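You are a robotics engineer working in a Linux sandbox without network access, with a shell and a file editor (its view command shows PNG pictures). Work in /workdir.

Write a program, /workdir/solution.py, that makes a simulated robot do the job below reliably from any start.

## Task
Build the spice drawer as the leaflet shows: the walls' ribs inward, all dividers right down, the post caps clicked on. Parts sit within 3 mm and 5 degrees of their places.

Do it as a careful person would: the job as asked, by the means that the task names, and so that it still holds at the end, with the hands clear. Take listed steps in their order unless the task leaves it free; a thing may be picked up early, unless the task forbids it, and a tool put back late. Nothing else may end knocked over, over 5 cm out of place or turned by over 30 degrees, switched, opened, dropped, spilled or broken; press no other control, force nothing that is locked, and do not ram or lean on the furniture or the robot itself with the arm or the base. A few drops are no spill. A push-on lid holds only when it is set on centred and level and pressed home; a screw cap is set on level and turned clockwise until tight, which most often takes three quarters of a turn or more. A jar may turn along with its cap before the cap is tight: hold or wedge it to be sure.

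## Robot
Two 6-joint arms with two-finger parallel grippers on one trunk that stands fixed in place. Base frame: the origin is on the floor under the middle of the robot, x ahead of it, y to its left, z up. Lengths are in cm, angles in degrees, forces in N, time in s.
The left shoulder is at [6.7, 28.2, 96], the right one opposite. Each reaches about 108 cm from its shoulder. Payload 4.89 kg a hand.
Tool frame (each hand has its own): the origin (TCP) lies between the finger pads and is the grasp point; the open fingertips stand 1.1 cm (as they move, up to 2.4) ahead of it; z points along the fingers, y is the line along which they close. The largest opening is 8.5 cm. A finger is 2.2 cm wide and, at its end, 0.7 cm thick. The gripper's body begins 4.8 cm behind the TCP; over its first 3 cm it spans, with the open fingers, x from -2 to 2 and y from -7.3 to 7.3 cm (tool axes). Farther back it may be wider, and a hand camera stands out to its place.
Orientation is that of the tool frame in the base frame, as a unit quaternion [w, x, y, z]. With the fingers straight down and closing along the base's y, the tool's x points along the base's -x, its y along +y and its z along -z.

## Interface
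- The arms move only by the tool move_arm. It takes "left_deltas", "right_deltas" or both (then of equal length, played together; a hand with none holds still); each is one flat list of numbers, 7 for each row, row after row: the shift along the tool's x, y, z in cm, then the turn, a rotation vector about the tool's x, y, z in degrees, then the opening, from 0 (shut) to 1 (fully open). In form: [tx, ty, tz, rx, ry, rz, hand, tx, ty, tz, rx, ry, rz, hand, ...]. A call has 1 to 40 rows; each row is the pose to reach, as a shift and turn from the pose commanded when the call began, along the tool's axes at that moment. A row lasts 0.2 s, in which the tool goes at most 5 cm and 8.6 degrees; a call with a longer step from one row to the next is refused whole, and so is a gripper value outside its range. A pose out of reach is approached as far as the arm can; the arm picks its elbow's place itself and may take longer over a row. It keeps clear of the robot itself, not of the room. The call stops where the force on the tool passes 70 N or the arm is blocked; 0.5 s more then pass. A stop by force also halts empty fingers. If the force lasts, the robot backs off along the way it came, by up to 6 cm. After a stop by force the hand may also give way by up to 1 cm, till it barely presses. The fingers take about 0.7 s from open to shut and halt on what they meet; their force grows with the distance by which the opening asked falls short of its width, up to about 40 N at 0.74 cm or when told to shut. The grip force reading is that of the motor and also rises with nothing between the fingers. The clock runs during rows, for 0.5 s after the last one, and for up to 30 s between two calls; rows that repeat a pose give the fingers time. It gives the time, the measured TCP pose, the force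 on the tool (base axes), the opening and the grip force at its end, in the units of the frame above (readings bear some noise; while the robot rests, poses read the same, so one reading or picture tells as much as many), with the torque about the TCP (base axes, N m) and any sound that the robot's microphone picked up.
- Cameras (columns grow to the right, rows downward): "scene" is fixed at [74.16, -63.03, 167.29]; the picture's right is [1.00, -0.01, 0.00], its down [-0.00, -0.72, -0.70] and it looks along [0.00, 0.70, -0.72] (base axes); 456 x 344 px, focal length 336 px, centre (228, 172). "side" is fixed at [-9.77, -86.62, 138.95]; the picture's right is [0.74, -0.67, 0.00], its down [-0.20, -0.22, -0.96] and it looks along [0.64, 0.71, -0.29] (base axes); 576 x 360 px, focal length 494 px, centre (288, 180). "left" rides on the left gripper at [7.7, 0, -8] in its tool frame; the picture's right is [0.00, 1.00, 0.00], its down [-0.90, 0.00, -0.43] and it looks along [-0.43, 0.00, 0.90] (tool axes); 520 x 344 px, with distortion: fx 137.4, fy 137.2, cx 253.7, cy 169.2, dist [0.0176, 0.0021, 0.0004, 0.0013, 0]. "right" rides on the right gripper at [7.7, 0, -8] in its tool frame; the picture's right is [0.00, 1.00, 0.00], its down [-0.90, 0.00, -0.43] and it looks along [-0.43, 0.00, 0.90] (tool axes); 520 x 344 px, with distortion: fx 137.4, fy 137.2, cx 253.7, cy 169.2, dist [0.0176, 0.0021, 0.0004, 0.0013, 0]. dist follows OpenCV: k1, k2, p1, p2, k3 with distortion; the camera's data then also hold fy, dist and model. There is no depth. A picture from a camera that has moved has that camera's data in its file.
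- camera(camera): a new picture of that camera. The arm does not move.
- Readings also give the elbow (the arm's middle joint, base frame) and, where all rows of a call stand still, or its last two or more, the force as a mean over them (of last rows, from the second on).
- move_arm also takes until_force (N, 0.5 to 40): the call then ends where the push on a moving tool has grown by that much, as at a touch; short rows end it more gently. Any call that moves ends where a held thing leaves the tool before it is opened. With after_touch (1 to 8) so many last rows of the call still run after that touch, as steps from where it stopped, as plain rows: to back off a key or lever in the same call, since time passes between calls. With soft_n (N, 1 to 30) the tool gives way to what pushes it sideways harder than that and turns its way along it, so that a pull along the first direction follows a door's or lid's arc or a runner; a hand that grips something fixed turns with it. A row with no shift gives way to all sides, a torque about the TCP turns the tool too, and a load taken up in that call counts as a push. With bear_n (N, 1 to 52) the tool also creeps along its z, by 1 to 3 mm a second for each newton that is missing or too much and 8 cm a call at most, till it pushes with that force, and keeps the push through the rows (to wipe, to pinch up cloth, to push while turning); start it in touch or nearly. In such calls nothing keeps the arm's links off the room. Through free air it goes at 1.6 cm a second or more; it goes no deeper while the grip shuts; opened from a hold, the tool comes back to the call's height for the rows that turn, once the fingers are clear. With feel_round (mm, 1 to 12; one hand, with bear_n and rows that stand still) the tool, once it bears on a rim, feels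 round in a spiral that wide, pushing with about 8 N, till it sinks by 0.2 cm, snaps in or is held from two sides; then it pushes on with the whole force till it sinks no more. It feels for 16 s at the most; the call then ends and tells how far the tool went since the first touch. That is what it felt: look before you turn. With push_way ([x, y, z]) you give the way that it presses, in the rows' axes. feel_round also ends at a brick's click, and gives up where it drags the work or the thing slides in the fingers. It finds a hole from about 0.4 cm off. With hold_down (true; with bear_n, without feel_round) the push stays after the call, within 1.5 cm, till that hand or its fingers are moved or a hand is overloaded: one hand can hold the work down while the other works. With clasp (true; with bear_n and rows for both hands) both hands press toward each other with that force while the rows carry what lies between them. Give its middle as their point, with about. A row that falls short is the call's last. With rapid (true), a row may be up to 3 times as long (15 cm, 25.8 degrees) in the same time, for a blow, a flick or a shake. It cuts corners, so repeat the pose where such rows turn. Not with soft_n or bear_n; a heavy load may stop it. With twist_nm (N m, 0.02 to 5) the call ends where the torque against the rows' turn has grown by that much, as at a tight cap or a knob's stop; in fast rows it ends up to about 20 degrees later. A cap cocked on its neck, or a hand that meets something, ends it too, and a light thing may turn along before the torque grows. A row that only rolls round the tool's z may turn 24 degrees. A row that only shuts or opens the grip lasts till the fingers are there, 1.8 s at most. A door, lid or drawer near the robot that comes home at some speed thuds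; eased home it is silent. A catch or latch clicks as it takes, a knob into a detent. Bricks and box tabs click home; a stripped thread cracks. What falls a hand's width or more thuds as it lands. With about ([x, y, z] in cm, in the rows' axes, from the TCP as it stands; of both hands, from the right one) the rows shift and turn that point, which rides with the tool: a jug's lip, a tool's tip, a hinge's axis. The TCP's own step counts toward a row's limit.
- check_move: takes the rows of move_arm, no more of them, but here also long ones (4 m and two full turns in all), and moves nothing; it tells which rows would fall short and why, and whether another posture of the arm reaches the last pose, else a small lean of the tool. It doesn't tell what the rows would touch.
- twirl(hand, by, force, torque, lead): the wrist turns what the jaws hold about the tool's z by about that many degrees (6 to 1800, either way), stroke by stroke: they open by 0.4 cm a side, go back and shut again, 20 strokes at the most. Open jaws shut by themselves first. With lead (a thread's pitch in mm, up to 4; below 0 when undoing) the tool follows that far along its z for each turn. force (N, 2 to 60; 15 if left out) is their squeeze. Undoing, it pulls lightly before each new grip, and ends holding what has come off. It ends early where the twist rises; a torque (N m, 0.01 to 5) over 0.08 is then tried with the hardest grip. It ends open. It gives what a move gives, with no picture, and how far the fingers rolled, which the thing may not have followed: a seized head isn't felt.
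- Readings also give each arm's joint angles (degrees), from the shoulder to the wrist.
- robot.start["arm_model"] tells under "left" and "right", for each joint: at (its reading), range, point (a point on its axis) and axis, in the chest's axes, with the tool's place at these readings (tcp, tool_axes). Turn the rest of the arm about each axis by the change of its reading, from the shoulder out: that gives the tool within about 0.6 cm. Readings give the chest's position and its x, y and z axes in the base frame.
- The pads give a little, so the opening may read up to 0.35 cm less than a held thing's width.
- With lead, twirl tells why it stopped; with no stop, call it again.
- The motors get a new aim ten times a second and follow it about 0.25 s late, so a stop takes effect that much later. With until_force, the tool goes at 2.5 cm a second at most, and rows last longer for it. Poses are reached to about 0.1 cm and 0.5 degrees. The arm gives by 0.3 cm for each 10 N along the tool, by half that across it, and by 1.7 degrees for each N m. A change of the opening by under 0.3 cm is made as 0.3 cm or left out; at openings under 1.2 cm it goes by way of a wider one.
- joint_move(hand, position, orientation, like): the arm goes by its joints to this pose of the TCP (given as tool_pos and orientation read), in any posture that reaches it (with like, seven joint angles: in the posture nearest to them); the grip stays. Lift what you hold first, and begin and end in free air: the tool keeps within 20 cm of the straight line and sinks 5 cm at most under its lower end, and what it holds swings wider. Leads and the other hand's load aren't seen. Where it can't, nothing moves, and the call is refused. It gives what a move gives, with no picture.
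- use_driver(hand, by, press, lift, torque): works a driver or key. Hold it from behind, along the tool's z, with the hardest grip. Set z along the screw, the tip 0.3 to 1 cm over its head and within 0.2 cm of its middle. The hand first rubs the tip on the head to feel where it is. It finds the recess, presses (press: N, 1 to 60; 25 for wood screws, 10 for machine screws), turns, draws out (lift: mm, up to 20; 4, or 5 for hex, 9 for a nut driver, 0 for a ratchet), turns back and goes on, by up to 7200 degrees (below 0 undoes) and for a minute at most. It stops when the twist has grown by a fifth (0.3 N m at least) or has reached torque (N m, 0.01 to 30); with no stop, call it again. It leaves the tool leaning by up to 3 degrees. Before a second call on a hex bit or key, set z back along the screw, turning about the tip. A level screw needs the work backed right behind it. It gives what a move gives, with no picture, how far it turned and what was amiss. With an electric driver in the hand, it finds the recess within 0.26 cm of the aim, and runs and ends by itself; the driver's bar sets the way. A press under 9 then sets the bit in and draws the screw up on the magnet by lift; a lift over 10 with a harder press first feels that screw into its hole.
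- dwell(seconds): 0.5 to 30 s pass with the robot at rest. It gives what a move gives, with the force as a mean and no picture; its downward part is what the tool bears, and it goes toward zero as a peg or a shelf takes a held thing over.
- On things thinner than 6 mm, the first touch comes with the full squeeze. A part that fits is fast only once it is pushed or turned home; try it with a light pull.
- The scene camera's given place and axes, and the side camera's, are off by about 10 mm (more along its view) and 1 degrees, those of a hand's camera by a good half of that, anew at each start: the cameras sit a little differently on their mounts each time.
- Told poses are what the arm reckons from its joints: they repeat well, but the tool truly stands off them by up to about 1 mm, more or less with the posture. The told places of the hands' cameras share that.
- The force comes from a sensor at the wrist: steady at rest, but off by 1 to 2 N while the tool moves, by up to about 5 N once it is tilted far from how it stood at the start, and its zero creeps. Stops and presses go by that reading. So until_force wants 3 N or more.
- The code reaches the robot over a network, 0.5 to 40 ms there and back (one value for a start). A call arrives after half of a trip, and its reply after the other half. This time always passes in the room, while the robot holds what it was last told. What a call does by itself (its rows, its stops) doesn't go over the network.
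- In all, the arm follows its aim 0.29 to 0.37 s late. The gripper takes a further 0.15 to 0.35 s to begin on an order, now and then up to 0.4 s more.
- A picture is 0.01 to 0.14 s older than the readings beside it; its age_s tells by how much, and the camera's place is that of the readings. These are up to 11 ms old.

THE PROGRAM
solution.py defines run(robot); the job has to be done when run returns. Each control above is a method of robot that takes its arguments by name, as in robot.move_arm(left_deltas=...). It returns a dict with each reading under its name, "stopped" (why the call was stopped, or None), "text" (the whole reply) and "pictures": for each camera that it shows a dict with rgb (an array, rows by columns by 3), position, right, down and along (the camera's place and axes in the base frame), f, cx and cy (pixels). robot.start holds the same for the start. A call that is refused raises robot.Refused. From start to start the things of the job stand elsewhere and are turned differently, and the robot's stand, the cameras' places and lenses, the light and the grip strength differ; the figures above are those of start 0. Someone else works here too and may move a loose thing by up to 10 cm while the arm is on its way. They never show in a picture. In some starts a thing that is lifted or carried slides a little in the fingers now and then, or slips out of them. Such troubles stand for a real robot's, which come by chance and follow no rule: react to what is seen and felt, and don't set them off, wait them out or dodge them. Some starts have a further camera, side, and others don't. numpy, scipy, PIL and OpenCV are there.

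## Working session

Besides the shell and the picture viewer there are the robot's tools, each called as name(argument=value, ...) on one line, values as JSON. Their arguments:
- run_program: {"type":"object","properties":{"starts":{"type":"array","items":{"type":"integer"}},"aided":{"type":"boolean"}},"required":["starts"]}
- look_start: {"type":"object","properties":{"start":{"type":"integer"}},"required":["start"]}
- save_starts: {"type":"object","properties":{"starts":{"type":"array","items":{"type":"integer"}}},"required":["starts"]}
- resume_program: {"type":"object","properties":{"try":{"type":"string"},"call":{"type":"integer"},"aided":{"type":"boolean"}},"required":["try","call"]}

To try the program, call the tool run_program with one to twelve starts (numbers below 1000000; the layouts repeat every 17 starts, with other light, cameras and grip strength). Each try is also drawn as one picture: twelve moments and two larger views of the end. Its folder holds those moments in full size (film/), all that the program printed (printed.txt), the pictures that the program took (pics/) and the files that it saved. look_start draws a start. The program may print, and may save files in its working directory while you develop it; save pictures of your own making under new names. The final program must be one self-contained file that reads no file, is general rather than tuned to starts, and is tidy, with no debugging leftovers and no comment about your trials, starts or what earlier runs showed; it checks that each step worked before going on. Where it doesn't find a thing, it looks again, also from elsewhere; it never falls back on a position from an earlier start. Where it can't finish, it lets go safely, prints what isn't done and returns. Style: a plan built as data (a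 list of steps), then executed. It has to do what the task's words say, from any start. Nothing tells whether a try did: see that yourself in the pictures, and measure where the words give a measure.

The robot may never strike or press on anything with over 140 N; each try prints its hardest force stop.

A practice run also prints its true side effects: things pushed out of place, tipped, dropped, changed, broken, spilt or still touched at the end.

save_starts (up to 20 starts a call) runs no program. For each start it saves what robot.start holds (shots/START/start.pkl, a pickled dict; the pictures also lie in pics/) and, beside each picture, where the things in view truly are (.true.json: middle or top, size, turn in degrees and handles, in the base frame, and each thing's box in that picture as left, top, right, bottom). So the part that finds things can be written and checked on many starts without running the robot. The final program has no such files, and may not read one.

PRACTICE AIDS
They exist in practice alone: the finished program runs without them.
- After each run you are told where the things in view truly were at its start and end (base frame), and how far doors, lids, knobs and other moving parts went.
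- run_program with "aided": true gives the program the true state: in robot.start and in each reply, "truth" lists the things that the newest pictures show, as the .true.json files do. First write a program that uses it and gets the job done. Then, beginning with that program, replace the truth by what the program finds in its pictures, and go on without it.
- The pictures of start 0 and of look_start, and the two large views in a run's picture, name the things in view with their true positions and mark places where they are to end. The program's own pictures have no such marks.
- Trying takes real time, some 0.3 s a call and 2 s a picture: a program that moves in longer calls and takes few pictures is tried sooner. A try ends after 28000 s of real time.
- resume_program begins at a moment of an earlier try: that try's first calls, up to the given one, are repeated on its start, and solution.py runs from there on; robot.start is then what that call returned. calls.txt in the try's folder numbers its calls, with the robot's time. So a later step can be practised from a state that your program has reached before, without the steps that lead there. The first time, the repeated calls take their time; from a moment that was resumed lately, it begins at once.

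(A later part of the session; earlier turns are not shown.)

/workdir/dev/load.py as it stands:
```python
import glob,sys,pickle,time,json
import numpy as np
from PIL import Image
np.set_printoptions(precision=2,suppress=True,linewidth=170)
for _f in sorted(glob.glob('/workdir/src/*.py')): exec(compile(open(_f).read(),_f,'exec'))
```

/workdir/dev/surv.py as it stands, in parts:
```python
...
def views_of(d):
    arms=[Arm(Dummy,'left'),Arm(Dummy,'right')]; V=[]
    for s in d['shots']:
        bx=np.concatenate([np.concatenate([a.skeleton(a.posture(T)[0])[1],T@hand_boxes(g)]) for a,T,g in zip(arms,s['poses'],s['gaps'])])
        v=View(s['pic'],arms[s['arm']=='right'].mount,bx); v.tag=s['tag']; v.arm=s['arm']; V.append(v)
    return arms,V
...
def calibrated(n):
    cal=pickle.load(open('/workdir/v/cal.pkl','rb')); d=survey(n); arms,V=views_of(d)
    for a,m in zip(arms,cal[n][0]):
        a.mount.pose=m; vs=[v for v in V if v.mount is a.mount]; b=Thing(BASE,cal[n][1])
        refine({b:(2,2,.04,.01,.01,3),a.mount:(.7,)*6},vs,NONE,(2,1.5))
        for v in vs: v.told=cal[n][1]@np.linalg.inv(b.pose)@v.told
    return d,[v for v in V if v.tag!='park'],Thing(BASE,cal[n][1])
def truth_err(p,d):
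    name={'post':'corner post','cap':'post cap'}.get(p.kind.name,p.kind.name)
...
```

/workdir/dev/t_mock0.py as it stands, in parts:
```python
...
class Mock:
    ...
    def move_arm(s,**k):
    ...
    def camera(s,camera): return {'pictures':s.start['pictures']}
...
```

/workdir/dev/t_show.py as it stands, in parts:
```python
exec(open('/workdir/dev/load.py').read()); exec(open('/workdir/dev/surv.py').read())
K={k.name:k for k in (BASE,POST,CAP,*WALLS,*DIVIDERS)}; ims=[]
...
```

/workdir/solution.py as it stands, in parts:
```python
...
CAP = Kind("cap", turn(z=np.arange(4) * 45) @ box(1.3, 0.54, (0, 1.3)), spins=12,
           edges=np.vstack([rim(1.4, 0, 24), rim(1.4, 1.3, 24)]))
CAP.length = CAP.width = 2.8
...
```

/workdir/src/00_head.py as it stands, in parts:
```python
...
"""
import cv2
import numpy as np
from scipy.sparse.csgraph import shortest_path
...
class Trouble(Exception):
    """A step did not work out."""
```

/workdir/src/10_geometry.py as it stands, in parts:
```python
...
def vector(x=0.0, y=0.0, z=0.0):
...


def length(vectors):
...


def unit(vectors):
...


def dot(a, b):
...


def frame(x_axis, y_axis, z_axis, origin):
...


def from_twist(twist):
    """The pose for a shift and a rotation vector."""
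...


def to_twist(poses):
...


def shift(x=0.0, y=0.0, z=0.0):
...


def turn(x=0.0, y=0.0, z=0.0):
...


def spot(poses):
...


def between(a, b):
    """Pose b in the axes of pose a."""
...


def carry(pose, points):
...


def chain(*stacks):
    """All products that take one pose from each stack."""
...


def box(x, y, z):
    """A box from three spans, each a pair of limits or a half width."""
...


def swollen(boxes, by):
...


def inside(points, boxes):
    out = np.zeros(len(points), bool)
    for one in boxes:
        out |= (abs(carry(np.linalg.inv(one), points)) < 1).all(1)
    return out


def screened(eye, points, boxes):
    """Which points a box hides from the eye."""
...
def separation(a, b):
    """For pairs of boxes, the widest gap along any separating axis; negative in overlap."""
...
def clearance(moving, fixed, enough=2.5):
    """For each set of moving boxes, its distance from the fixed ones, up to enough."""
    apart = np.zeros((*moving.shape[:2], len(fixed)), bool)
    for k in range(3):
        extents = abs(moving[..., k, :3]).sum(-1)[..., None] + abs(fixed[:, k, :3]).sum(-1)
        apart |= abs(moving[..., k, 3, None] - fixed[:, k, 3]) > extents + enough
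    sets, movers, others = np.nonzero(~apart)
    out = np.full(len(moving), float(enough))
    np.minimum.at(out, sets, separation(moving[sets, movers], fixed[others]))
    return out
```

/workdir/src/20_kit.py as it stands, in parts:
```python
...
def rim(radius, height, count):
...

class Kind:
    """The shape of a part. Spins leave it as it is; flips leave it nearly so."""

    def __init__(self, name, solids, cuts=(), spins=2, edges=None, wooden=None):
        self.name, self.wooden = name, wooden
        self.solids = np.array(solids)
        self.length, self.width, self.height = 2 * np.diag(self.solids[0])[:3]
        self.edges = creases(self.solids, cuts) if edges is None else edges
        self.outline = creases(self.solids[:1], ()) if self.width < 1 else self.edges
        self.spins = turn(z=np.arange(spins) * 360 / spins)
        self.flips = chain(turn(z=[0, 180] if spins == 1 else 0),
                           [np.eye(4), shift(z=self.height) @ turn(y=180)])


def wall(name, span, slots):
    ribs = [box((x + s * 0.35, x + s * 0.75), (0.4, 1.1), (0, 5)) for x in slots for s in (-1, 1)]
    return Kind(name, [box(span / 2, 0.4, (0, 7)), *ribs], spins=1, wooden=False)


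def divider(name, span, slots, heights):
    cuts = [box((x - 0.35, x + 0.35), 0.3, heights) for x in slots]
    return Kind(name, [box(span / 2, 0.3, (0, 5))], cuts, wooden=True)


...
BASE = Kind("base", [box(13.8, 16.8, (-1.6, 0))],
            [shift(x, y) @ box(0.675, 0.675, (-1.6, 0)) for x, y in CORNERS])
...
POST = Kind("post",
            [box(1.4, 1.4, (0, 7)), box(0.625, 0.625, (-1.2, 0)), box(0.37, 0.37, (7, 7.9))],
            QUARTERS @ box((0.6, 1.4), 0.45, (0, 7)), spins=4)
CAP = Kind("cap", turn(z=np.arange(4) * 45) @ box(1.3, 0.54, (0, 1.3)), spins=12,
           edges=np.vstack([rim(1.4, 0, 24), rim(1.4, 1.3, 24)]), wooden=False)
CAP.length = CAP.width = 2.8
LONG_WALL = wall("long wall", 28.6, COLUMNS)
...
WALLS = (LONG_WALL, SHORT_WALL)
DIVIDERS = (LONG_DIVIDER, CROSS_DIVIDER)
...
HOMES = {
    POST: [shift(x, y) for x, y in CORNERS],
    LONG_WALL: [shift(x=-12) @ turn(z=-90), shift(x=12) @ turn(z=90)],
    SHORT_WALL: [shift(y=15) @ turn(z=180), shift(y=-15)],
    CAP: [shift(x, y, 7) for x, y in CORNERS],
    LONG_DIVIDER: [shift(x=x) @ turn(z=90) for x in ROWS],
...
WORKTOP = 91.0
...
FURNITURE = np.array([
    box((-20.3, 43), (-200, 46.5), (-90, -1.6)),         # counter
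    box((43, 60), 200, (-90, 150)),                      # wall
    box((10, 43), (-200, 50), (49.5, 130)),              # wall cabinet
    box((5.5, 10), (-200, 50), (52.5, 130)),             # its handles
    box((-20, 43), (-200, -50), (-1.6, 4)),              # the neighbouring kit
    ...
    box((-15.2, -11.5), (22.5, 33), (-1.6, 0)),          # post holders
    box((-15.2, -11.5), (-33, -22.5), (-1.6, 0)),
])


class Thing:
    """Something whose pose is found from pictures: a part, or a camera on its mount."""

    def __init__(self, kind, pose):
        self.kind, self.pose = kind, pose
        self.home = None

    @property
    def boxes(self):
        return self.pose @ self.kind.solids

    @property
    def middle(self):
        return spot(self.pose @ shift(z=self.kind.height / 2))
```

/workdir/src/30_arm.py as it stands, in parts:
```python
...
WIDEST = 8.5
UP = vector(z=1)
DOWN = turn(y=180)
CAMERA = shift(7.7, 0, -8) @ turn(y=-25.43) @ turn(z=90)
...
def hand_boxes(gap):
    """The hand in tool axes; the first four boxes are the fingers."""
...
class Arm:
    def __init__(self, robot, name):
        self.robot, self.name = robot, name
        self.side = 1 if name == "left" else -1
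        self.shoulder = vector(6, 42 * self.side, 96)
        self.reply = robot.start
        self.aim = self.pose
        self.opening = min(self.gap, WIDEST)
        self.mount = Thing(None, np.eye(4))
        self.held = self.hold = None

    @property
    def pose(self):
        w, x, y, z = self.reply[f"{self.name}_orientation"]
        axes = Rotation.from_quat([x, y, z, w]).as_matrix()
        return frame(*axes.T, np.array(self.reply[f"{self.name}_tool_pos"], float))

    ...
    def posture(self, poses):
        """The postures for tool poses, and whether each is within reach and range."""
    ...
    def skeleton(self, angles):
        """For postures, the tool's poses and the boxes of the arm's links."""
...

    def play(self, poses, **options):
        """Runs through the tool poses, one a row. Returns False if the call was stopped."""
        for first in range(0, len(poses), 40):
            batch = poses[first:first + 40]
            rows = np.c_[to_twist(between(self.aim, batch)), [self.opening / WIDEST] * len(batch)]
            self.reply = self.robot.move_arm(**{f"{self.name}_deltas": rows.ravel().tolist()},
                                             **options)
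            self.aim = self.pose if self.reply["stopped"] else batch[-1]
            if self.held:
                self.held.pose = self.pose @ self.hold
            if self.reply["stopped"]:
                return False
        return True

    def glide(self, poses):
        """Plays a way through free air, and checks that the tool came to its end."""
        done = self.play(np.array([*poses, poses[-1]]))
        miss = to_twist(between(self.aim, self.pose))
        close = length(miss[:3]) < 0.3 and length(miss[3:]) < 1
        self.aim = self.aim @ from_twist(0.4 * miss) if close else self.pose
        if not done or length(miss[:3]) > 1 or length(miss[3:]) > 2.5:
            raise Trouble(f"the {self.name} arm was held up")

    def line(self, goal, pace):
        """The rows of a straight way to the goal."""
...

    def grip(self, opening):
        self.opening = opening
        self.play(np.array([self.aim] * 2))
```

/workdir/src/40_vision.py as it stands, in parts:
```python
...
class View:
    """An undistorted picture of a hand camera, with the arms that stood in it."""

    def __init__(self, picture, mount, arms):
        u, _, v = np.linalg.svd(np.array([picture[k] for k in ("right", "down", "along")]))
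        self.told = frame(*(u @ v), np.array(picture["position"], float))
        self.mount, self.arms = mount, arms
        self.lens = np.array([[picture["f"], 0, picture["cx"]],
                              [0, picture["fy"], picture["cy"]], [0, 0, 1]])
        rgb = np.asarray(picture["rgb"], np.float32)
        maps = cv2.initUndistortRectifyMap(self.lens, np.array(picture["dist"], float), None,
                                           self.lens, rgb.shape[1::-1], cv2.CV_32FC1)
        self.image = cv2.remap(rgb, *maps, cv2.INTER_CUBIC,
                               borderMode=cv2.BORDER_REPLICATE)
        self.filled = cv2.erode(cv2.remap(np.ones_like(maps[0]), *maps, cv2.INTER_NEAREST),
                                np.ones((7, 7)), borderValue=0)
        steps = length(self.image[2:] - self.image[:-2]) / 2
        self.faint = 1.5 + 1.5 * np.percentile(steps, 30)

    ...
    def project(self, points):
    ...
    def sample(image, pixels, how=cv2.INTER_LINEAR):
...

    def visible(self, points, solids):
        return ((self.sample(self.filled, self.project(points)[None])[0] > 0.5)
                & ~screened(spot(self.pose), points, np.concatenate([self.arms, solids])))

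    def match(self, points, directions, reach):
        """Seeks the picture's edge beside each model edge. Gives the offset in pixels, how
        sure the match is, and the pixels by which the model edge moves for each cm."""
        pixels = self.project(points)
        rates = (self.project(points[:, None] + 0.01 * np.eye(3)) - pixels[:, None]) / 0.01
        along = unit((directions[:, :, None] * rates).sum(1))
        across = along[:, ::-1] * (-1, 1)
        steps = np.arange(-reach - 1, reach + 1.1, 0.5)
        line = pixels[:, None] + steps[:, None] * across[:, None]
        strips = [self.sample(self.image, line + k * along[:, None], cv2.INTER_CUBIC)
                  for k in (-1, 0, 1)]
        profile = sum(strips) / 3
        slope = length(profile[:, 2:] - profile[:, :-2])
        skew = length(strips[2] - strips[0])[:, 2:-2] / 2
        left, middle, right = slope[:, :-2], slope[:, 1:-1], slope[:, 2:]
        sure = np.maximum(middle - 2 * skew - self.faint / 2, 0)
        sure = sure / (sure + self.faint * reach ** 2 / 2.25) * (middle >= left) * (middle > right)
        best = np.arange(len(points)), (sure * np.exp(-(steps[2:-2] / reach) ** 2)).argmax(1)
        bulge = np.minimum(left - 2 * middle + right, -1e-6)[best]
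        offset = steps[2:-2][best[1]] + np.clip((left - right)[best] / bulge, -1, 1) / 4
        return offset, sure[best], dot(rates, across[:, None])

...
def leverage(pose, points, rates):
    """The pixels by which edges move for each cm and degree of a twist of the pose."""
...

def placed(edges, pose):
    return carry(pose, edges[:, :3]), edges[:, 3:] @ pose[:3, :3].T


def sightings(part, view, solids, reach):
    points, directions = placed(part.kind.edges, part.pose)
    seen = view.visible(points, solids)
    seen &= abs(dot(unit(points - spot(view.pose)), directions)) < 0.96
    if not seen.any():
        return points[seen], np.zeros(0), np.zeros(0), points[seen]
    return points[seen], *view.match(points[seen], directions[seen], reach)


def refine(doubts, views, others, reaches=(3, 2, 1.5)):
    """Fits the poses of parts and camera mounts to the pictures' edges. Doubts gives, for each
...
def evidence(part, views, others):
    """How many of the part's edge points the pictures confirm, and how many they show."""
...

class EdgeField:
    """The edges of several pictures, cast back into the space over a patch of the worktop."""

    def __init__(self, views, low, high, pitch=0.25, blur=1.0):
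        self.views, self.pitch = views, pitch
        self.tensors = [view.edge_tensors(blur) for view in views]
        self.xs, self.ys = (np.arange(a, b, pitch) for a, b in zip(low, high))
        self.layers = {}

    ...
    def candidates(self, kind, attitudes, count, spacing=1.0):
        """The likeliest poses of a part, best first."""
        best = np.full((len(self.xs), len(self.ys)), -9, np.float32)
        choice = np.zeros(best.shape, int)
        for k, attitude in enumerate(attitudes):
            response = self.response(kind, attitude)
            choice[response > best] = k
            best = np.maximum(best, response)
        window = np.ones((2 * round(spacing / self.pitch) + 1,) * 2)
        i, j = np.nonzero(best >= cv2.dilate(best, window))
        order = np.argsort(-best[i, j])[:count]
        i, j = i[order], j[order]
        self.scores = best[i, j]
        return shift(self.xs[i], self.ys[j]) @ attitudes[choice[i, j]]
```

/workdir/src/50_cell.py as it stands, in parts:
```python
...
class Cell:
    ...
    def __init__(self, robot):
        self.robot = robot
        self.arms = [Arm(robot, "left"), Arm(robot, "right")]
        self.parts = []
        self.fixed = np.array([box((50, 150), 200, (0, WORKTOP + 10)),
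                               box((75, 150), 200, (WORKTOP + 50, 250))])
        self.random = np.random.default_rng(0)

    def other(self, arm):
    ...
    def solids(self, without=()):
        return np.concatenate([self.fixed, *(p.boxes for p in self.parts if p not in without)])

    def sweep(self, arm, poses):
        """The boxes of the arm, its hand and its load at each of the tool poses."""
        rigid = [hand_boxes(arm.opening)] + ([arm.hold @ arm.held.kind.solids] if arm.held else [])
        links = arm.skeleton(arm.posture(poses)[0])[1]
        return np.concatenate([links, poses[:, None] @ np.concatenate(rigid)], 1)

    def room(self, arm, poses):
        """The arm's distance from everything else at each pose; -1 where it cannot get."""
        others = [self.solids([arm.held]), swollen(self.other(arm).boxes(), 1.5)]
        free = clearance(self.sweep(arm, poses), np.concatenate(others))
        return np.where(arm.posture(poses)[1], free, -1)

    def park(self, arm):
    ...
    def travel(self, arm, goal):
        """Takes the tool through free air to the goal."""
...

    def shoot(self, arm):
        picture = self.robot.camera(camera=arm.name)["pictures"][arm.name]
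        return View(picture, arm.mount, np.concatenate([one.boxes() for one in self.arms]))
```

View /workdir/v/a.png

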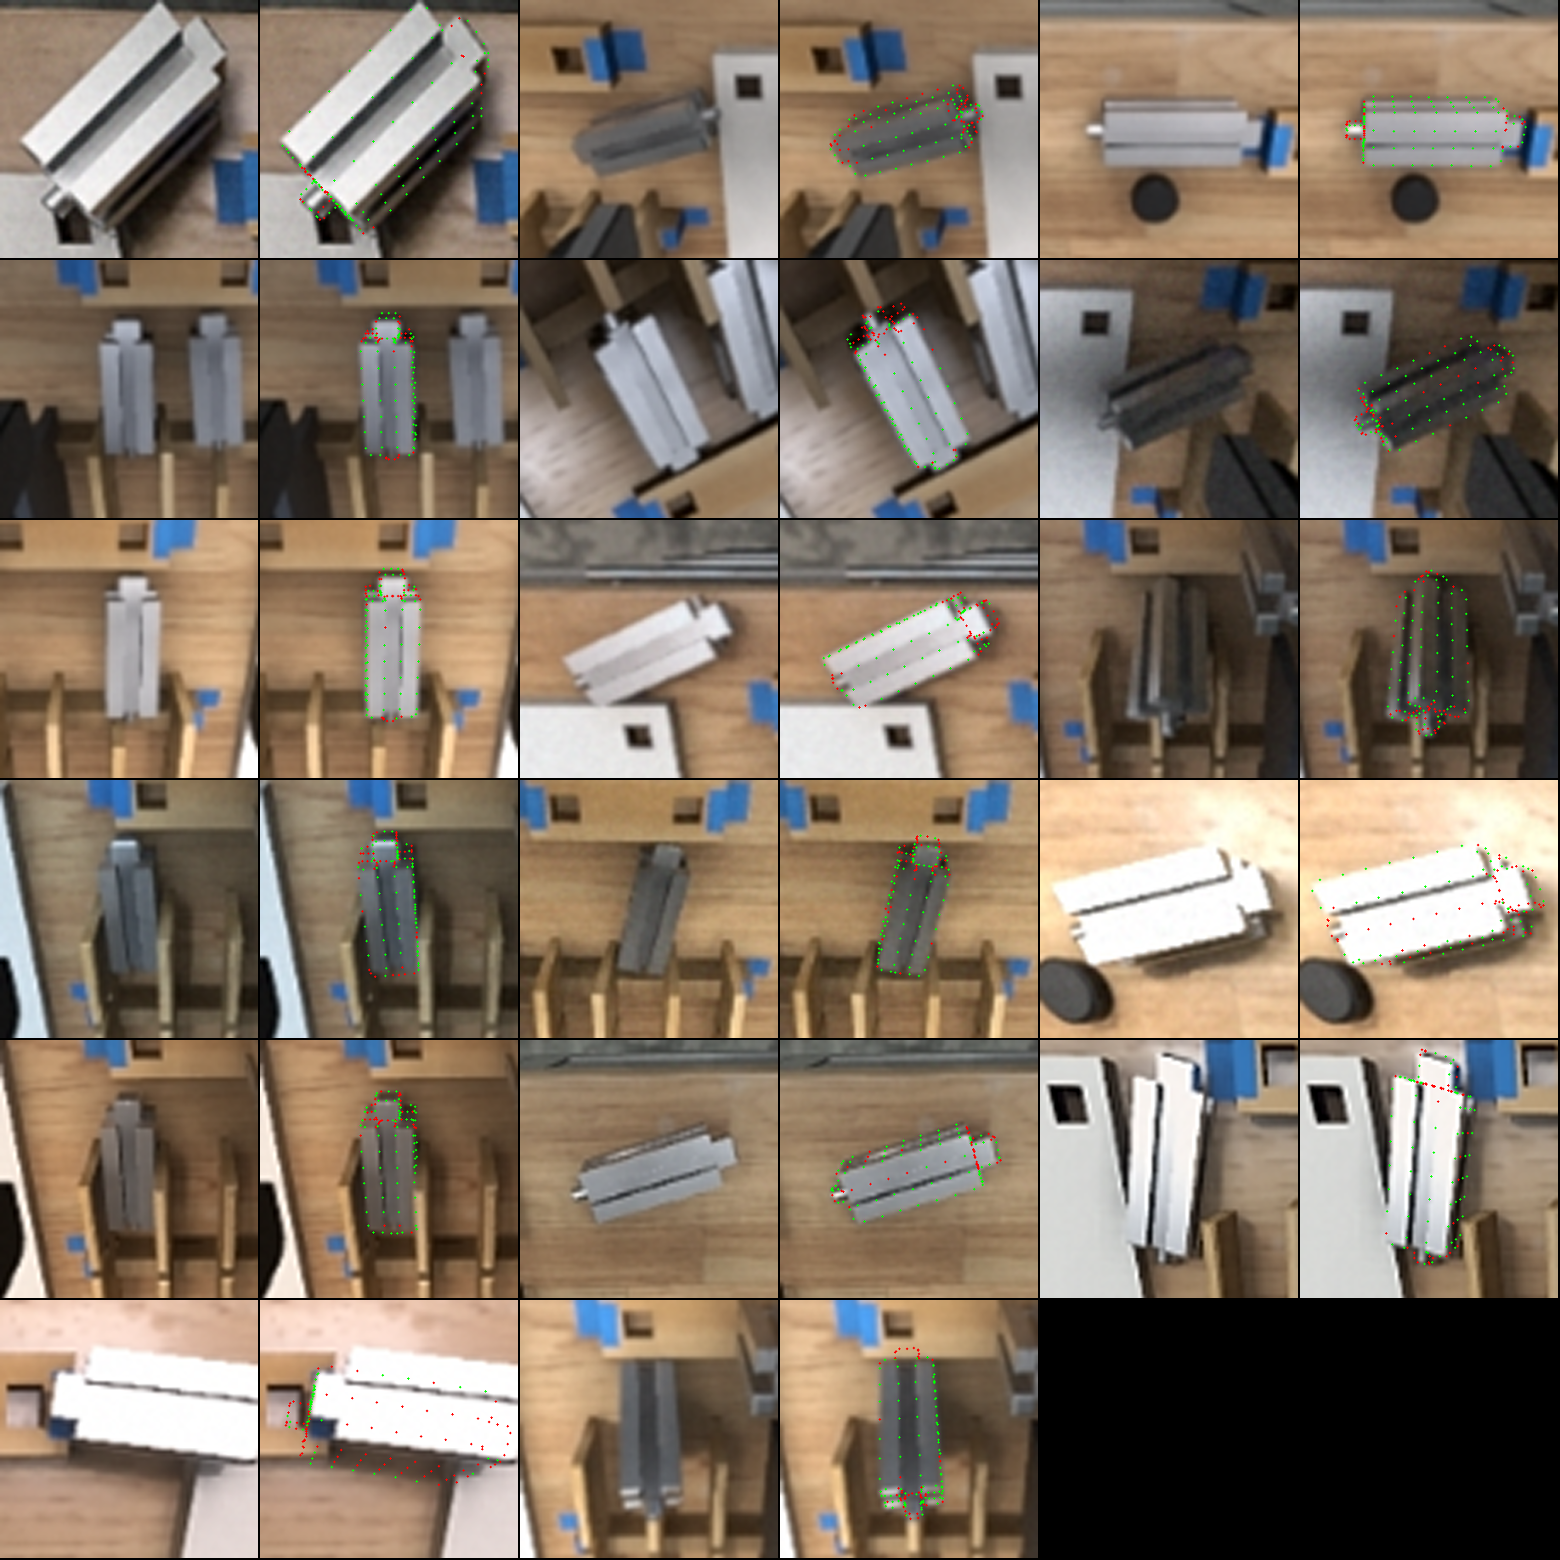

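```bash
cd /workdir; python - <<'E'
s=open('src/00_head.py').read()
s=s.replace("import cv2\n","import copy\n\nimport cv2\n")
open('src/00_head.py','w').write(s)

s=open('src/10_geometry.py').read()
s=s.replace('''def inside(points, boxes):''','''def lowest(boxes):
    """The height of the lowest corner of each set of boxes."""
    return (boxes[..., 2, 3] - abs(boxes[..., 2, :3]).sum(-1)).min(-1)


def inside(points, boxes):''')
s=s.replace('''    apart = np.zeros((*moving.shape[:2], len(fixed)), bool)
    for k in range(3):
        extents = abs(moving[..., k, :3]).sum(-1)[..., None] + abs(fixed[:, k, :3]).sum(-1)
        apart |= abs(moving[..., k, 3, None] - fixed[:, k, 3]) > extents + enough
    sets, movers, others = np.nonzero(~apart)
    out = np.full(len(moving), float(enough))
    np.minimum.at(out, sets, separation(moving[sets, movers], fixed[others]))
    return out
''','''    out = np.full(len(moving), float(enough))
    for first in range(0, len(moving), 300):
        some, near = moving[first:first + 300], True
        for k in range(3):
            extents = abs(some[..., k, :3]).sum(-1)[..., None] + abs(fixed[:, k, :3]).sum(-1)
            near = near & (abs(some[..., k, 3, None] - fixed[:, k, 3]) < extents + enough)
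        sets, movers, others = np.nonzero(near)
        np.minimum.at(out, first + sets, separation(some[sets, movers], fixed[others]))
    return out
''')
open('src/10_geometry.py','w').write(s)

s=open('src/20_kit.py').read()
s=s.replace('''                           [np.eye(4), shift(z=self.height) @ turn(y=180)])
''','''                           [np.eye(4), shift(z=self.height) @ turn(y=180)])

    def joined(self, other, pose):
        """This shape with another one set on it."""
        edges = np.vstack([self.edges, np.hstack(placed(other.edges, pose))])
        return Kind(self.name, [*self.solids, *(pose @ other.solids)], edges=edges)
''')
s=s.replace('''class Kind:''','''def placed(edges, pose):
    return carry(pose, edges[:, :3]), edges[:, 3:] @ pose[:3, :3].T


class Kind:''')
s=s.replace("        self.home = None\n","")
s=s.replace('''    box((-15.2, -11.5), (-33, -22.5), (-1.6, 0)),
''','''    box((-15.2, -11.5), (-33, -22.5), (-1.6, 0)),
    box((0.4, 13.6), (19.5, 38), (-1.6, 0.9)),           # racks
    box((-2.2, 16.4), (-41.5, -19.5), (-1.6, 0.9)),
''')
open('src/20_kit.py','w').write(s)

s=open('src/30_arm.py').read()
s=s.replace('''        self.reply = robot.start
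''','''        self.reply, self.bias = robot.start, np.eye(4)
''')
s=s.replace("return frame(*axes.T, np.array(self.reply[f\"{self.name}_tool_pos\"], float))","return self.bias @ frame(*axes.T, np.array(self.reply[f\"{self.name}_tool_pos\"], float))")
s=s.replace('''    @property
    def force(self):
        return np.array(self.reply[f"{self.name}_wrist_force"], float)

''','')
s=s.replace('''        self.held = self.hold = None
''','''        self.held = self.hold = self.view = None
''')
a=s.index("    def play(self"); b=s.index("    def glide(self")
s=s[:a]+'''    def play(self, poses, **options):
        """Runs through the tool poses, one a row. Returns False if the call was stopped."""
        for first in range(0, len(poses), 40):
            batch = poses[first:first + 40]
            rows = np.c_[to_twist(between(self.aim, batch)), [self.opening / WIDEST] * len(batch)]
            self.reply = self.robot.move_arm(**{f"{self.name}_deltas": rows.ravel().tolist()},
                                             **options)
            self.aim = self.pose if self.reply["stopped"] else batch[-1]
            if self.held:
                self.held.pose = self.pose @ self.hold
                if self.gap < self.held.kind.width - 0.4:
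                    name, self.held = self.held.kind.name, None
                    raise Lost(f"a {name} slipped out of the {self.name} hand")
            if self.reply["stopped"]:
                return False
        return True

'''+s[b:]
a=s.index("    def grip(self")
s=s[:a]+'''    def feel(self, goal, force, pace=0.1):
        """Goes straight toward the goal till the push grows by force. Returns the way left."""
        start, way = self.aim, to_twist(between(self.aim, goal))
        if not self.play(self.line(goal, pace), until_force=force):
            gone = spot(between(start, self.pose))
            self.aim = start @ from_twist(way * dot(gone, way[:3]) / dot(way[:3], way[:3]))
        return length(spot(goal) - spot(self.pose))

    def grip(self, opening):
        if opening != self.opening:
            self.opening = opening
            self.play(np.array([self.aim] * 3))
'''
open('src/30_arm.py','w').write(s)
open('src/00_head.py','a').write('''

class Lost(Trouble):
    """A part is not where it was thought to be."""
''')

s=open('src/40_vision.py').read()
s=s.replace('''def placed(edges, pose):
    return carry(pose, edges[:, :3]), edges[:, 3:] @ pose[:3, :3].T


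''','')
s=s.replace('''    def __init__(self, picture, mount, arms):''','''    def __init__(self, picture, arm, arms):''')
s=s.replace('''self.told = frame(*(u @ v), np.array(picture["position"], float))
        self.mount, self.arms = mount, arms''','''self.told = arm.bias @ frame(*(u @ v), np.array(picture["position"], float))
        self.mount, self.arms = arm.mount, arms''')
a=s.index("    def visible(self"); b=s.index("        steps = np.arange(-reach")
s=s[:a]+'''    def shows(self, points, directions, solids):
        """Which of these edge points are in sight."""
        eye = spot(self.pose)
        seen = ((self.sample(self.filled, self.project(points)[None])[0] > 0.5)
                & (abs(dot(unit(points - eye), directions)) < 0.96))
        seen[seen] = ~screened(eye, points[seen], np.concatenate([self.arms, solids]))
        return seen

    def slant(self, points, directions):
        """Where edge points lie in the picture, which way the edge and its normal run there,
        and by how many pixels the edge moves for each cm."""
        pixels = self.project(points)
        rates = (self.project(points[:, None] + 0.01 * np.eye(3)) - pixels[:, None]) / 0.01
        along = unit((directions[:, :, None] * rates).sum(1))
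        across = along[:, ::-1] * (-1, 1)
        return pixels, along, across, dot(rates, across[:, None])

    def match(self, points, directions, reach):
        """Seeks the picture's edge beside each edge point. Gives the offset in pixels, how sure
        the match is, and the rates of slant."""
        pixels, along, across, rates = self.slant(points, directions)
'''+s[b:]
s=s.replace("return offset, sure[best], dot(rates, across[:, None])","return offset, sure[best], rates")
s=s.replace('''    seen = view.visible(points, solids)
    seen &= abs(dot(unit(points - spot(view.pose)), directions)) < 0.96
''','''    seen = view.shows(points, directions, solids)
''')
s=s.replace('''class EdgeField:''','''def quality(part, views, others):
    confirmed, shown = evidence(part, views, others)
    return confirmed / (shown + 10)


def settle(part, doubt, views, others, tries=8, flips=np.eye(4)[None]):
    """Fits a part from several first guesses and keeps the best fit. Returns its quality."""
    scatter = np.random.default_rng(0).uniform(-1, 1, (tries, 6)) * doubt
    scatter *= np.linspace(0, 1.5, tries)[:, None] ** 0.5
    fits = [Thing(part.kind, pose) for pose in chain(part.pose, flips, from_twist(scatter))]
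    for fit in fits:
        refine({fit: doubt}, views, others, (5, 3, 2, 1.5))
    part.pose = max(fits, key=lambda fit: np.dot(evidence(fit, views, others), (1, -0.25))).pose
    refine({part: doubt}, views, others, (1.5, 1.5))
    return quality(part, views, others)


def right_colour(kind, poses, views):
    """For each pose, whether the colour seen there suits the kind."""
    crown = shift(x=np.linspace(-0.3, 0.3, 5) * kind.length, z=kind.height - 0.2)
    points = spot(poses[:, None] @ (shift(z=np.arange(2, 7)) if kind is POST else crown))
    warmth = []
    for view in views:
        red, _, blue = np.moveaxis(view.sample(view.image, view.project(points)), -1, 0)
        seen = view.shows(points.reshape(-1, 3), 0 * UP, view.arms).reshape(red.shape)
        warmth.append(np.where(seen, (red - blue) / (red + blue + 20), np.nan))
    warmth = np.ma.masked_invalid(np.hstack(warmth))
    wood = (warmth > 0.12).mean(1).filled(np.nan)
    return wood > 0.4 if kind.wooden else wood < (0.85 if kind is POST else 0.5)


class EdgeField:''')
s=s.replace("        self.scores = best[i, j]\n","")
open('src/40_vision.py','w').write(s)
s=open('src/20_kit.py').read()
s=s.replace("wooden=None","wooden=False").replace(", wooden=False)\n\n\ndef divider",")\n\n\ndef divider").replace("rim(1.4, 1.3, 24)]), wooden=False)","rim(1.4, 1.3, 24)]))")
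open('src/20_kit.py','w').write(s)

s=open('src/50_cell.py').read()
a=s.index("    def shoot(self")
s=s[:a].rstrip()+"\n"
s=s.replace('''        self.parts = []
''','''        self.parts, self.base = [], None
''')
s=s.replace('''        return np.concatenate([self.fixed, *(p.boxes for p in self.parts if p not in without)])
''','''        things = [thing for thing in (self.base, *self.parts) if thing and thing not in without]
        return np.concatenate([self.fixed, *(thing.boxes for thing in things)])
''')
s=s.replace('''        rigid = [hand_boxes(arm.opening)] + ([arm.hold @ arm.held.kind.solids] if arm.held else [])
        links = arm.skeleton(arm.posture(poses)[0])[1]
        return np.concatenate([links, poses[:, None] @ np.concatenate(rigid)], 1)
''','''        if not arm.held:
            return arm.sweep(poses, arm.opening)
        load = poses[:, None] @ arm.hold @ arm.held.kind.solids
        return np.concatenate([arm.sweep(poses, arm.gap), load], 1)
''')
open('src/50_cell.py','w').write(s)
s=open('src/30_arm.py').read()
s=s.replace('''    def boxes(self):
        """The arm and hand as they stand."""
        links = self.skeleton(self.posture(self.pose)[0])[1]
        return np.concatenate([links, self.pose @ hand_boxes(self.gap)])
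''','''    def sweep(self, poses, gap):
        """The boxes of the arm and hand at each of the tool poses."""
        links = self.skeleton(self.posture(poses)[0])[1]
        return np.concatenate([links, poses[:, None] @ hand_boxes(gap)], 1)

    def boxes(self):
        return self.sweep(self.pose[None], self.gap)[0]
''')
open('src/30_arm.py','w').write(s)
E
cat > src/60_looking.py <<'E'
# ----------------------------------------------------------------------------------- looking
# How far a pose may be off, along and about the thing's own axes.

FLAT_DOUBT = (0.4, 0.4, 0.02, 0.02, 0.02, 1)
MOUNT_DOUBT = (0.7,) * 6
SWAY_DOUBT = (0.08, 0.08, 0.05, 0.08, 0.08, 0.08)
SEEN = 0.3

# Tool places of the survey on either side of the base: x, y, turn and forward tilt.
STATIONS = [(-8, 10, 0, 0), (-8, 26, 0, 0), (-8, 42, 0, 0), (2, 41, 0, 5), (2, 27, 0, 5),
            (8, 32, 0, 25), (4, 7, 0, 25), (-7, 7, 70, 0), (-7, 18, 150, 0), (-9, 35, 150, 0)]


def loose_doubt(kind):
    if kind is CAP:
        return 0.5, 0.5, 0.05, 0.3, 0.3, 0.01
    return (0.5, 0.5, 0.5, 6, 6, 10) if kind is POST else (0.8, 0.4, 0.15, 4, 0.5, 1)


def attitudes(kind, fallen):
    """The ways a part may stand or lie, in families that are sought one by one."""
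    def resting(levels, yaws, tips):
        poses = chain(turn(z=yaws), tips, shift(z=-kind.height / 2))
        poses = shift(z=WORKTOP - lowest(poses[:, None] @ kind.solids)) @ poses
        return chain(shift(z=levels), poses)

    if kind is CAP:
        return [resting([0, 1.6], 0, np.eye(4))]
    if kind is POST:
        rolls = turn(z=[0, 22, 45, 67])
        return [resting([0, 0.4, 1.6], np.arange(0, 90, 15), np.eye(4)),
                resting([0], np.arange(0, 360, 12), chain(turn(y=28), rolls)),
                resting([0, 0.7], np.arange(0, 360, 10), turn(y=[70, 80])),
                resting([0, 0.8, 1.6], np.arange(0, 180, 9), turn(y=90))]
    if not fallen:
        return [resting([0.6], np.arange(-2.1, 2.2, 0.7), np.eye(4))]
    return [resting([0, 1.6], np.arange(0, 180, 2), np.eye(4)),
            resting([0, 1.6], np.arange(0, 180, 2), turn(x=90))]


def nearest(views, part, count=8):
    """The views that see the part's middle from closest by."""
    views = [view for view in views if view.shows(part.middle[None], 0 * UP, view.arms)[0]] or views
    return sorted(views, key=lambda view: length(spot(view.pose) - part.middle))[:count]


class Scene(Cell):
    """Finds the parts and keeps track of them."""

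    def __init__(self, robot):
        super().__init__(robot)
        self.built = []

    def shoot(self, arm):
        picture = self.robot.camera(camera=arm.name)["pictures"][arm.name]
        arm.view = View(picture, arm, np.concatenate([one.boxes() for one in self.arms]))
        return arm.view

    def tour(self, arm, poses):
        """Takes a picture from each of the tool poses that the arm can get to."""
        views = []
        for pose in poses:
            if self.room(arm, pose[None], alone=True)[0] > 1:
                self.travel(arm, pose)
                views.append(self.shoot(arm))
        return views

    def survey(self):
        views = []
        for arm in self.arms:
            x, y, yaw, tilt = np.array(STATIONS).T
            stations = (shift(x, y * arm.side, 15) @ turn(z=-yaw * arm.side) @ turn(y=-tilt) @ DOWN)
            arm.grip(WIDEST)
            views += self.tour(arm, self.layout @ stations)
            self.park(arm)
        return views

    def find_base(self):
        for y in (36, 22):
            views = [view for arm in self.arms for view in
                     self.tour(arm, [shift(54, y * arm.side, WORKTOP + 26) @ turn(y=-25) @ DOWN])]
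            field = EdgeField(views, (40, -60), (120, 60), pitch=0.5, blur=2.5)
            poses = field.candidates(BASE, shift(z=WORKTOP + 1.6) @ turn(z=np.arange(-30, 31, 5)),
                                     count=5, spacing=3)
            marks = []
            for pose in poses:
                base = Thing(BASE, pose)
                for view in views:
                    view.mount = Thing(None, np.eye(4))
                refine({base: (2, 2, 0.01, 0.01, 0.01, 3), **{v.mount: MOUNT_DOUBT for v in views}},
                       views, self.fixed[:0], (6, 4, 3, 2, 1.5))
                marks.append((quality(base, views, self.fixed[:0]), base))
            mark, base = max(marks, key=lambda pair: pair[0])
            if mark > 0.42:
                return base
        raise Trouble("the base is not to be seen")

    def calibrate(self, views):
        """Finds how each camera sits on its hand, and brings both arms' readings to agree."""
        seen = []
        for arm in self.arms:
            own = [view for view in views if view.mount is arm.mount]
            for reaches in ((16, 12, 10, 8, 6, 4), (10, 8, 6, 6, 4, 4), (6, 5, 4)):
                base, arm.mount.pose = Thing(BASE, self.base.pose), np.eye(4)
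                refine({base: (2, 2, 0.04, 0.01, 0.01, 3), arm.mount: MOUNT_DOUBT}, own,
                       self.fixed[:0], (*reaches, 3, 2, 1.5, 1.5))
                yield_ = quality(base, own, self.fixed[:0])
                if reaches[0] == 16 or yield_ > best[0]:
                    best = yield_, base.pose, arm.mount.pose
            if best[0] < 0.45:
                raise Trouble(f"the {arm.name} camera does not show the base well")
            arm.mount.pose = best[2]
            seen.append(best[1])
        self.base.pose = seen[0] @ from_twist(to_twist(between(*seen)) / 2)
        for arm, pose in zip(self.arms, seen):
            change = self.base.pose @ np.linalg.inv(pose)
            arm.bias, arm.aim = change @ arm.bias, change @ arm.aim
            for view in views:
                if view.mount is arm.mount:
                    view.told = change @ view.told

    def get_bearings(self):
        """Finds the base, calibrates the cameras on it and finds all the parts."""
        base = self.find_base()
        self.base, self.layout = base, base.pose
        self.fixed = self.layout @ np.array([box((-22, 25), 200, (-2, 8.5)), *FURNITURE])
        views = self.survey()
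        self.calibrate(views)
        self.layout = base.pose
        self.fixed = self.layout @ FURNITURE
        self.take_stock(views)

    def missing(self):
        kinds = [kind for kind, homes in HOMES.items() for _ in homes]
        for kind in [part.kind for part in self.parts] + [kind for kind, _ in self.built]:
            kinds.remove(kind)
        return kinds

    def take_stock(self, views):
        """Checks the known parts in the views of a survey and seeks the missing ones."""
        settle(self.base, FLAT_DOUBT, nearest(views, self.base), self.solids([self.base]), 4)
        for part in list(self.parts):
            mark = settle(part, loose_doubt(part.kind), nearest(views, part), self.solids([part]), 2)
            if mark < SEEN:
                self.parts.remove(part)
        middle = spot(self.layout)[:2]
        field = EdgeField(views, middle - (23, 58), middle + (27, 50))
        for kinds, fallen in ((WALLS + DIVIDERS, False), ((CAP,), False), ((POST,), False),
                              (WALLS + DIVIDERS, True)):
            self.detect(field, [kind for kind in kinds if kind in self.missing()], fallen)

    def detect(self, field, kinds, fallen):
        """Takes on the best fitting guesses for missing parts, one by one."""
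        families = [(kind, field.candidates(kind, poses, 400))
                    for kind in kinds for poses in attitudes(kind, fallen)]
        families = [(kind, poses[right_colour(kind, poses, field.views)])
                    for kind, poses in families]
        pool, idle = [], 0
        while idle < 3 and any(kind in self.missing() for kind in kinds):
            known = np.concatenate([self.base.boxes, *(part.boxes for part in self.parts)])

            def free(kind, poses):
                apart = clearance(poses[:, None] @ kind.solids[:1], known)
                return (apart > -0.5) & (kind in self.missing())

            for k, (kind, poses) in enumerate(families):
                poses = poses[free(kind, poses)]
                families[k] = kind, poses[4:]
                for pose in poses[:4]:
                    pool.append(Thing(kind, pose))
                    settle(pool[-1], loose_doubt(kind), nearest(field.views, pool[-1], 6),
                           self.solids(), 1, kind.flips[::2])
            pool = [part for part in pool if free(part.kind, part.pose[None])[0]]
            marks = [quality(part, nearest(field.views, part), self.solids()) for part in pool]
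            ranks = [mark * part.kind.length ** 0.5 * (mark > SEEN)
                     for mark, part in zip(marks, pool)]
            idle += 1
            if any(ranks):
                part, idle = pool.pop(np.argmax(ranks)), 0
                upright = part.pose[2, 2] > 0.98
                settle(part, loose_doubt(part.kind), nearest(field.views, part), self.solids(), 6,
                       part.kind.flips[::2] if upright else part.kind.flips)
                self.parts.append(part)

    def insight(self, view, thing, solids):
        """What a view would tell about a thing's pose, as an information matrix."""
        edges = thing.kind.edges[::len(thing.kind.edges) // 120 + 1]
        points, directions = placed(edges, thing.pose)
        seen = view.shows(points, directions, solids)
        rates = view.slant(points[seen], directions[seen])[3]
        levers = leverage(thing.pose, points[seen],
                          rates * np.minimum(1, 10 / (length(rates)[:, None] + 1e-9)))
        return levers.T @ levers

    def look(self, arm, things, count, views=(), avoid=()):
        """Takes pictures of the things from places that tell most about the first of them."""
        views, solids = list(views), self.solids()
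        known = [np.diag([4.0, 4, 4, 0.1, 0.1, 0.1]) + sum(self.insight(v, thing, solids) for v in views)
                 for thing in things]
        poses = self.vantages(arm, things[0], avoid)
        gains = []
        for pose, boxes in zip(poses, arm.sweep(poses, arm.opening)):
            view = copy.copy(arm.view)
            view.told, view.arms = pose @ CAMERA, np.concatenate([boxes, self.other(arm).boxes()])
            gains.append([self.insight(view, thing, solids) for thing in things])
        for _ in range(min(count, len(poses))):
            worth = np.linalg.slogdet(np.array(known) + gains)[1] @ (1, 0.3)[:len(things)]
            angles = arm.posture(poses)[0] - arm.posture(arm.aim)[0]
            best = np.argmax(worth - 0.8 * length(angles))
            try:
                self.travel(arm, poses[best])
                views.append(self.shoot(arm))
                known = np.array(known) + gains[best]
            except Trouble:
                self.back_out(arm)
            poses, gains = np.delete(poses, best, 0), np.delete(gains, best, 0)
        return views

    def vantages(self, arm, thing, avoid):
        """Free tool poses from which the hand's camera has the thing before it."""
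        near = 12 + 0.15 * thing.kind.length
        heading, tilt, yaw, across, above, distance = self.random.uniform(
            (-130, 0, -160, -0.7, -0.6, near), (130, 55, 160, 0.7, 0.05, near + 14), (700, 6)).T
        poses = turn(z=heading) @ turn(y=-tilt) @ turn(z=yaw - heading) @ DOWN
        sight = shift(*(unit(vector(across, above, 1)) * distance[:, None]).T)
        poses = shift(*(thing.middle - spot(poses @ CAMERA @ sight)).T) @ poses
        poses = poses[arm.posture(poses)[1]]
        poses = poses[self.room(arm, poses, alone=True) > 2]
        if len(avoid):
            poses = poses[clearance(arm.sweep(poses, arm.opening), avoid, 5) > 4.5]
        return poses[:90]
E
python - <<'E'
s=open('/workdir/src/50_cell.py').read()
s=s.replace('''    def room(self, arm, poses):
        """The arm's distance from everything else at each pose; -1 where it cannot get."""
        others = [self.solids([arm.held]), swollen(self.other(arm).boxes(), 1.5)]
''','''    def room(self, arm, poses, alone=False):
        """The arm's distance from everything else at each pose; -1 where it cannot get."""
        others = [self.solids([arm.held])]
        if not alone:
            others.append(swollen(self.other(arm).boxes(), 1.5))
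''')
s+='''
    def back_out(self, arm, distance=5):
        """Draws the hand straight back or up, whichever leaves it more room."""
        steps = np.linspace(0.2, 1, 5) * distance
        ways = [arm.aim @ shift(z=-steps), shift(z=steps) @ arm.aim,
                shift(-0.5 * steps, 0, steps) @ arm.aim, shift(x=-steps) @ arm.aim]
        rooms = np.array([self.room(arm, way) for way in ways])
        way = ways[np.argmax(rooms.mean(1) + 3 * rooms.min(1) - np.arange(4) * 0.3)]
        arm.feel(way[-1], 25)
'''
open('/workdir/src/50_cell.py','w').write(s)
s=open('/workdir/dev/surv.py').read()
s=s.replace("View(s['pic'],arms[s['arm']=='right'].mount,bx)","View(s['pic'],arms[s['arm']=='right'],bx)")
open('/workdir/dev/surv.py','w').write(s)
E
cat > dev/t_stock.py <<'E'
exec(open('/workdir/dev/load.py').read()); exec(open('/workdir/dev/surv.py').read())
for n in map(int,sys.argv[1:]):
    d,V,base=calibrated(n); t=time.time()
    S=Scene(Dummy); S.base=base; S.layout=base.pose; S.fixed=base.pose@FURNITURE; S.take_stock(V)
    out=''
    for p in S.parts:
        e=length(truth_err(p,d)); q=quality(p,nearest(V,p),S.solids([p])); out+=f' {p.kind.name[0]}{p.kind.name[-1]}{q*100:.0f}'+(f'!{e:.1f}' if e>.3 and p.kind is not CAP else '')
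        if p.kind in WALLS and (p.pose[1,1]>0)!=(p.kind is LONG_WALL): out+='FLIP'
        if p.pose[2,2]<-.1: out+='UPSIDE'
    print(n,out,[k.name for k in S.missing()],round(time.time()-t),flush=True)
    pickle.dump(([(p.kind.name,p.pose) for p in S.parts],base.pose),open(f'/workdir/v/stock{n}.pkl','wb'))
E
export OMP_NUM_THREADS=1 OPENBLAS_NUM_THREADS=1; python dev/t_stock.py 1 2 3 4 7 8 & python dev/t_stock.py 9 11 12 13 14 15 16 > v/o2.txt; wait; cat v/o2.txt
```

```text
1  cr72 cr68 cr65 cr64 lr56 lr54 sl63 ll54 lr52 sl58 ll43 cp67 cp64 cp64 cp59 pt49 pt46 pt46 pt49!34.8 [] 50
2  cr62 lr54 cr66 lr53 cr60 lr53 ll47 cr54!0.3 sl50 sl48 ll39 cp60 cp58 cp56 cp52 pt49 pt45 pt45 pt44 [] 42
3  cr69 lr50 cr70 cr64 sl64 lr52 lr49 cr63 ll48 sl54 ll41 cp60 cp63 cp63 cp61 pt48 pt49 pt37 pt43!33.9UPSIDE [] 48
4  cr69 lr54 cr64 cr69 cr64 sl62 sl57 lr51 lr52 ll51 ll42 cp66 cp67 cp60 cp63 pt52 pt51 pt48 pt45 [] 41
7  cr65 cr64 cr67 lr53 cr61!0.5 sl59 lr51 lr50 ll49 sl48 ll41 cp69 cp61 cp66 cp59 pt47 pt46 pt45 pt44 [] 37
8  cr71 lr56 cr67 cr67 cr62 ll55 lr53 lr52 sl58 sl52 ll45 cp69 cp66 cp64 cp60 pt49 pt49 pt47 pt46!36.0 [] 43
9  cr72 cr70 cr69 lr57 cr73 lr58 sl63 lr54 ll55 sl61 ll45 cp67 cp62 cp69 cp54 pt55 pt53 pt52 pt47 [] 56
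11  lr59 cr70 lr58 cr65 cr63 lr55 ll55 cr59!0.3 sl59 sl53 ll45 cp68 cp64 cp63 cp64 pt53 pt46!38.2 pt53 pt51 [] 47
12  lr61 lr61 cr67 lr58 ll58 cr61 sl60 cr66 ll50 sl55 cr56!0.5 cp72 cp68 cp67 cp63 pt58 pt53 pt47 pt47 [] 45
13  ll61 lr60 ll51 lr55 lr56 cr61 cr52 cr53 sl51 cr47!0.4 sl42 cp64 cp60 cp57 cp52 pt53 pt47 pt45!40.3 pt38 [] 38
14  cr75 ll64 lr61 lr64 lr62 cr67 cr70 cr70 ll59 sl66 sl62 cp74 cp69 cp68 cp64 pt56 pt54 pt54 pt55 [] 40
15  cr74 cr69 cr68 cr70 lr58 sl64 sl60 lr54 ll54 lr53 ll39 cp69 cp68 cp66 cp67 pt55 pt52 pt51 pt48!38.3 [] 38
16  cr74 cr71 cr72 cr69 sl65 lr54 sl61 ll54 lr52 lr49 ll46 cp70 cp64 cp63 cp71 pt55 pt53 pt49 pt47!40.2 [] 35
```

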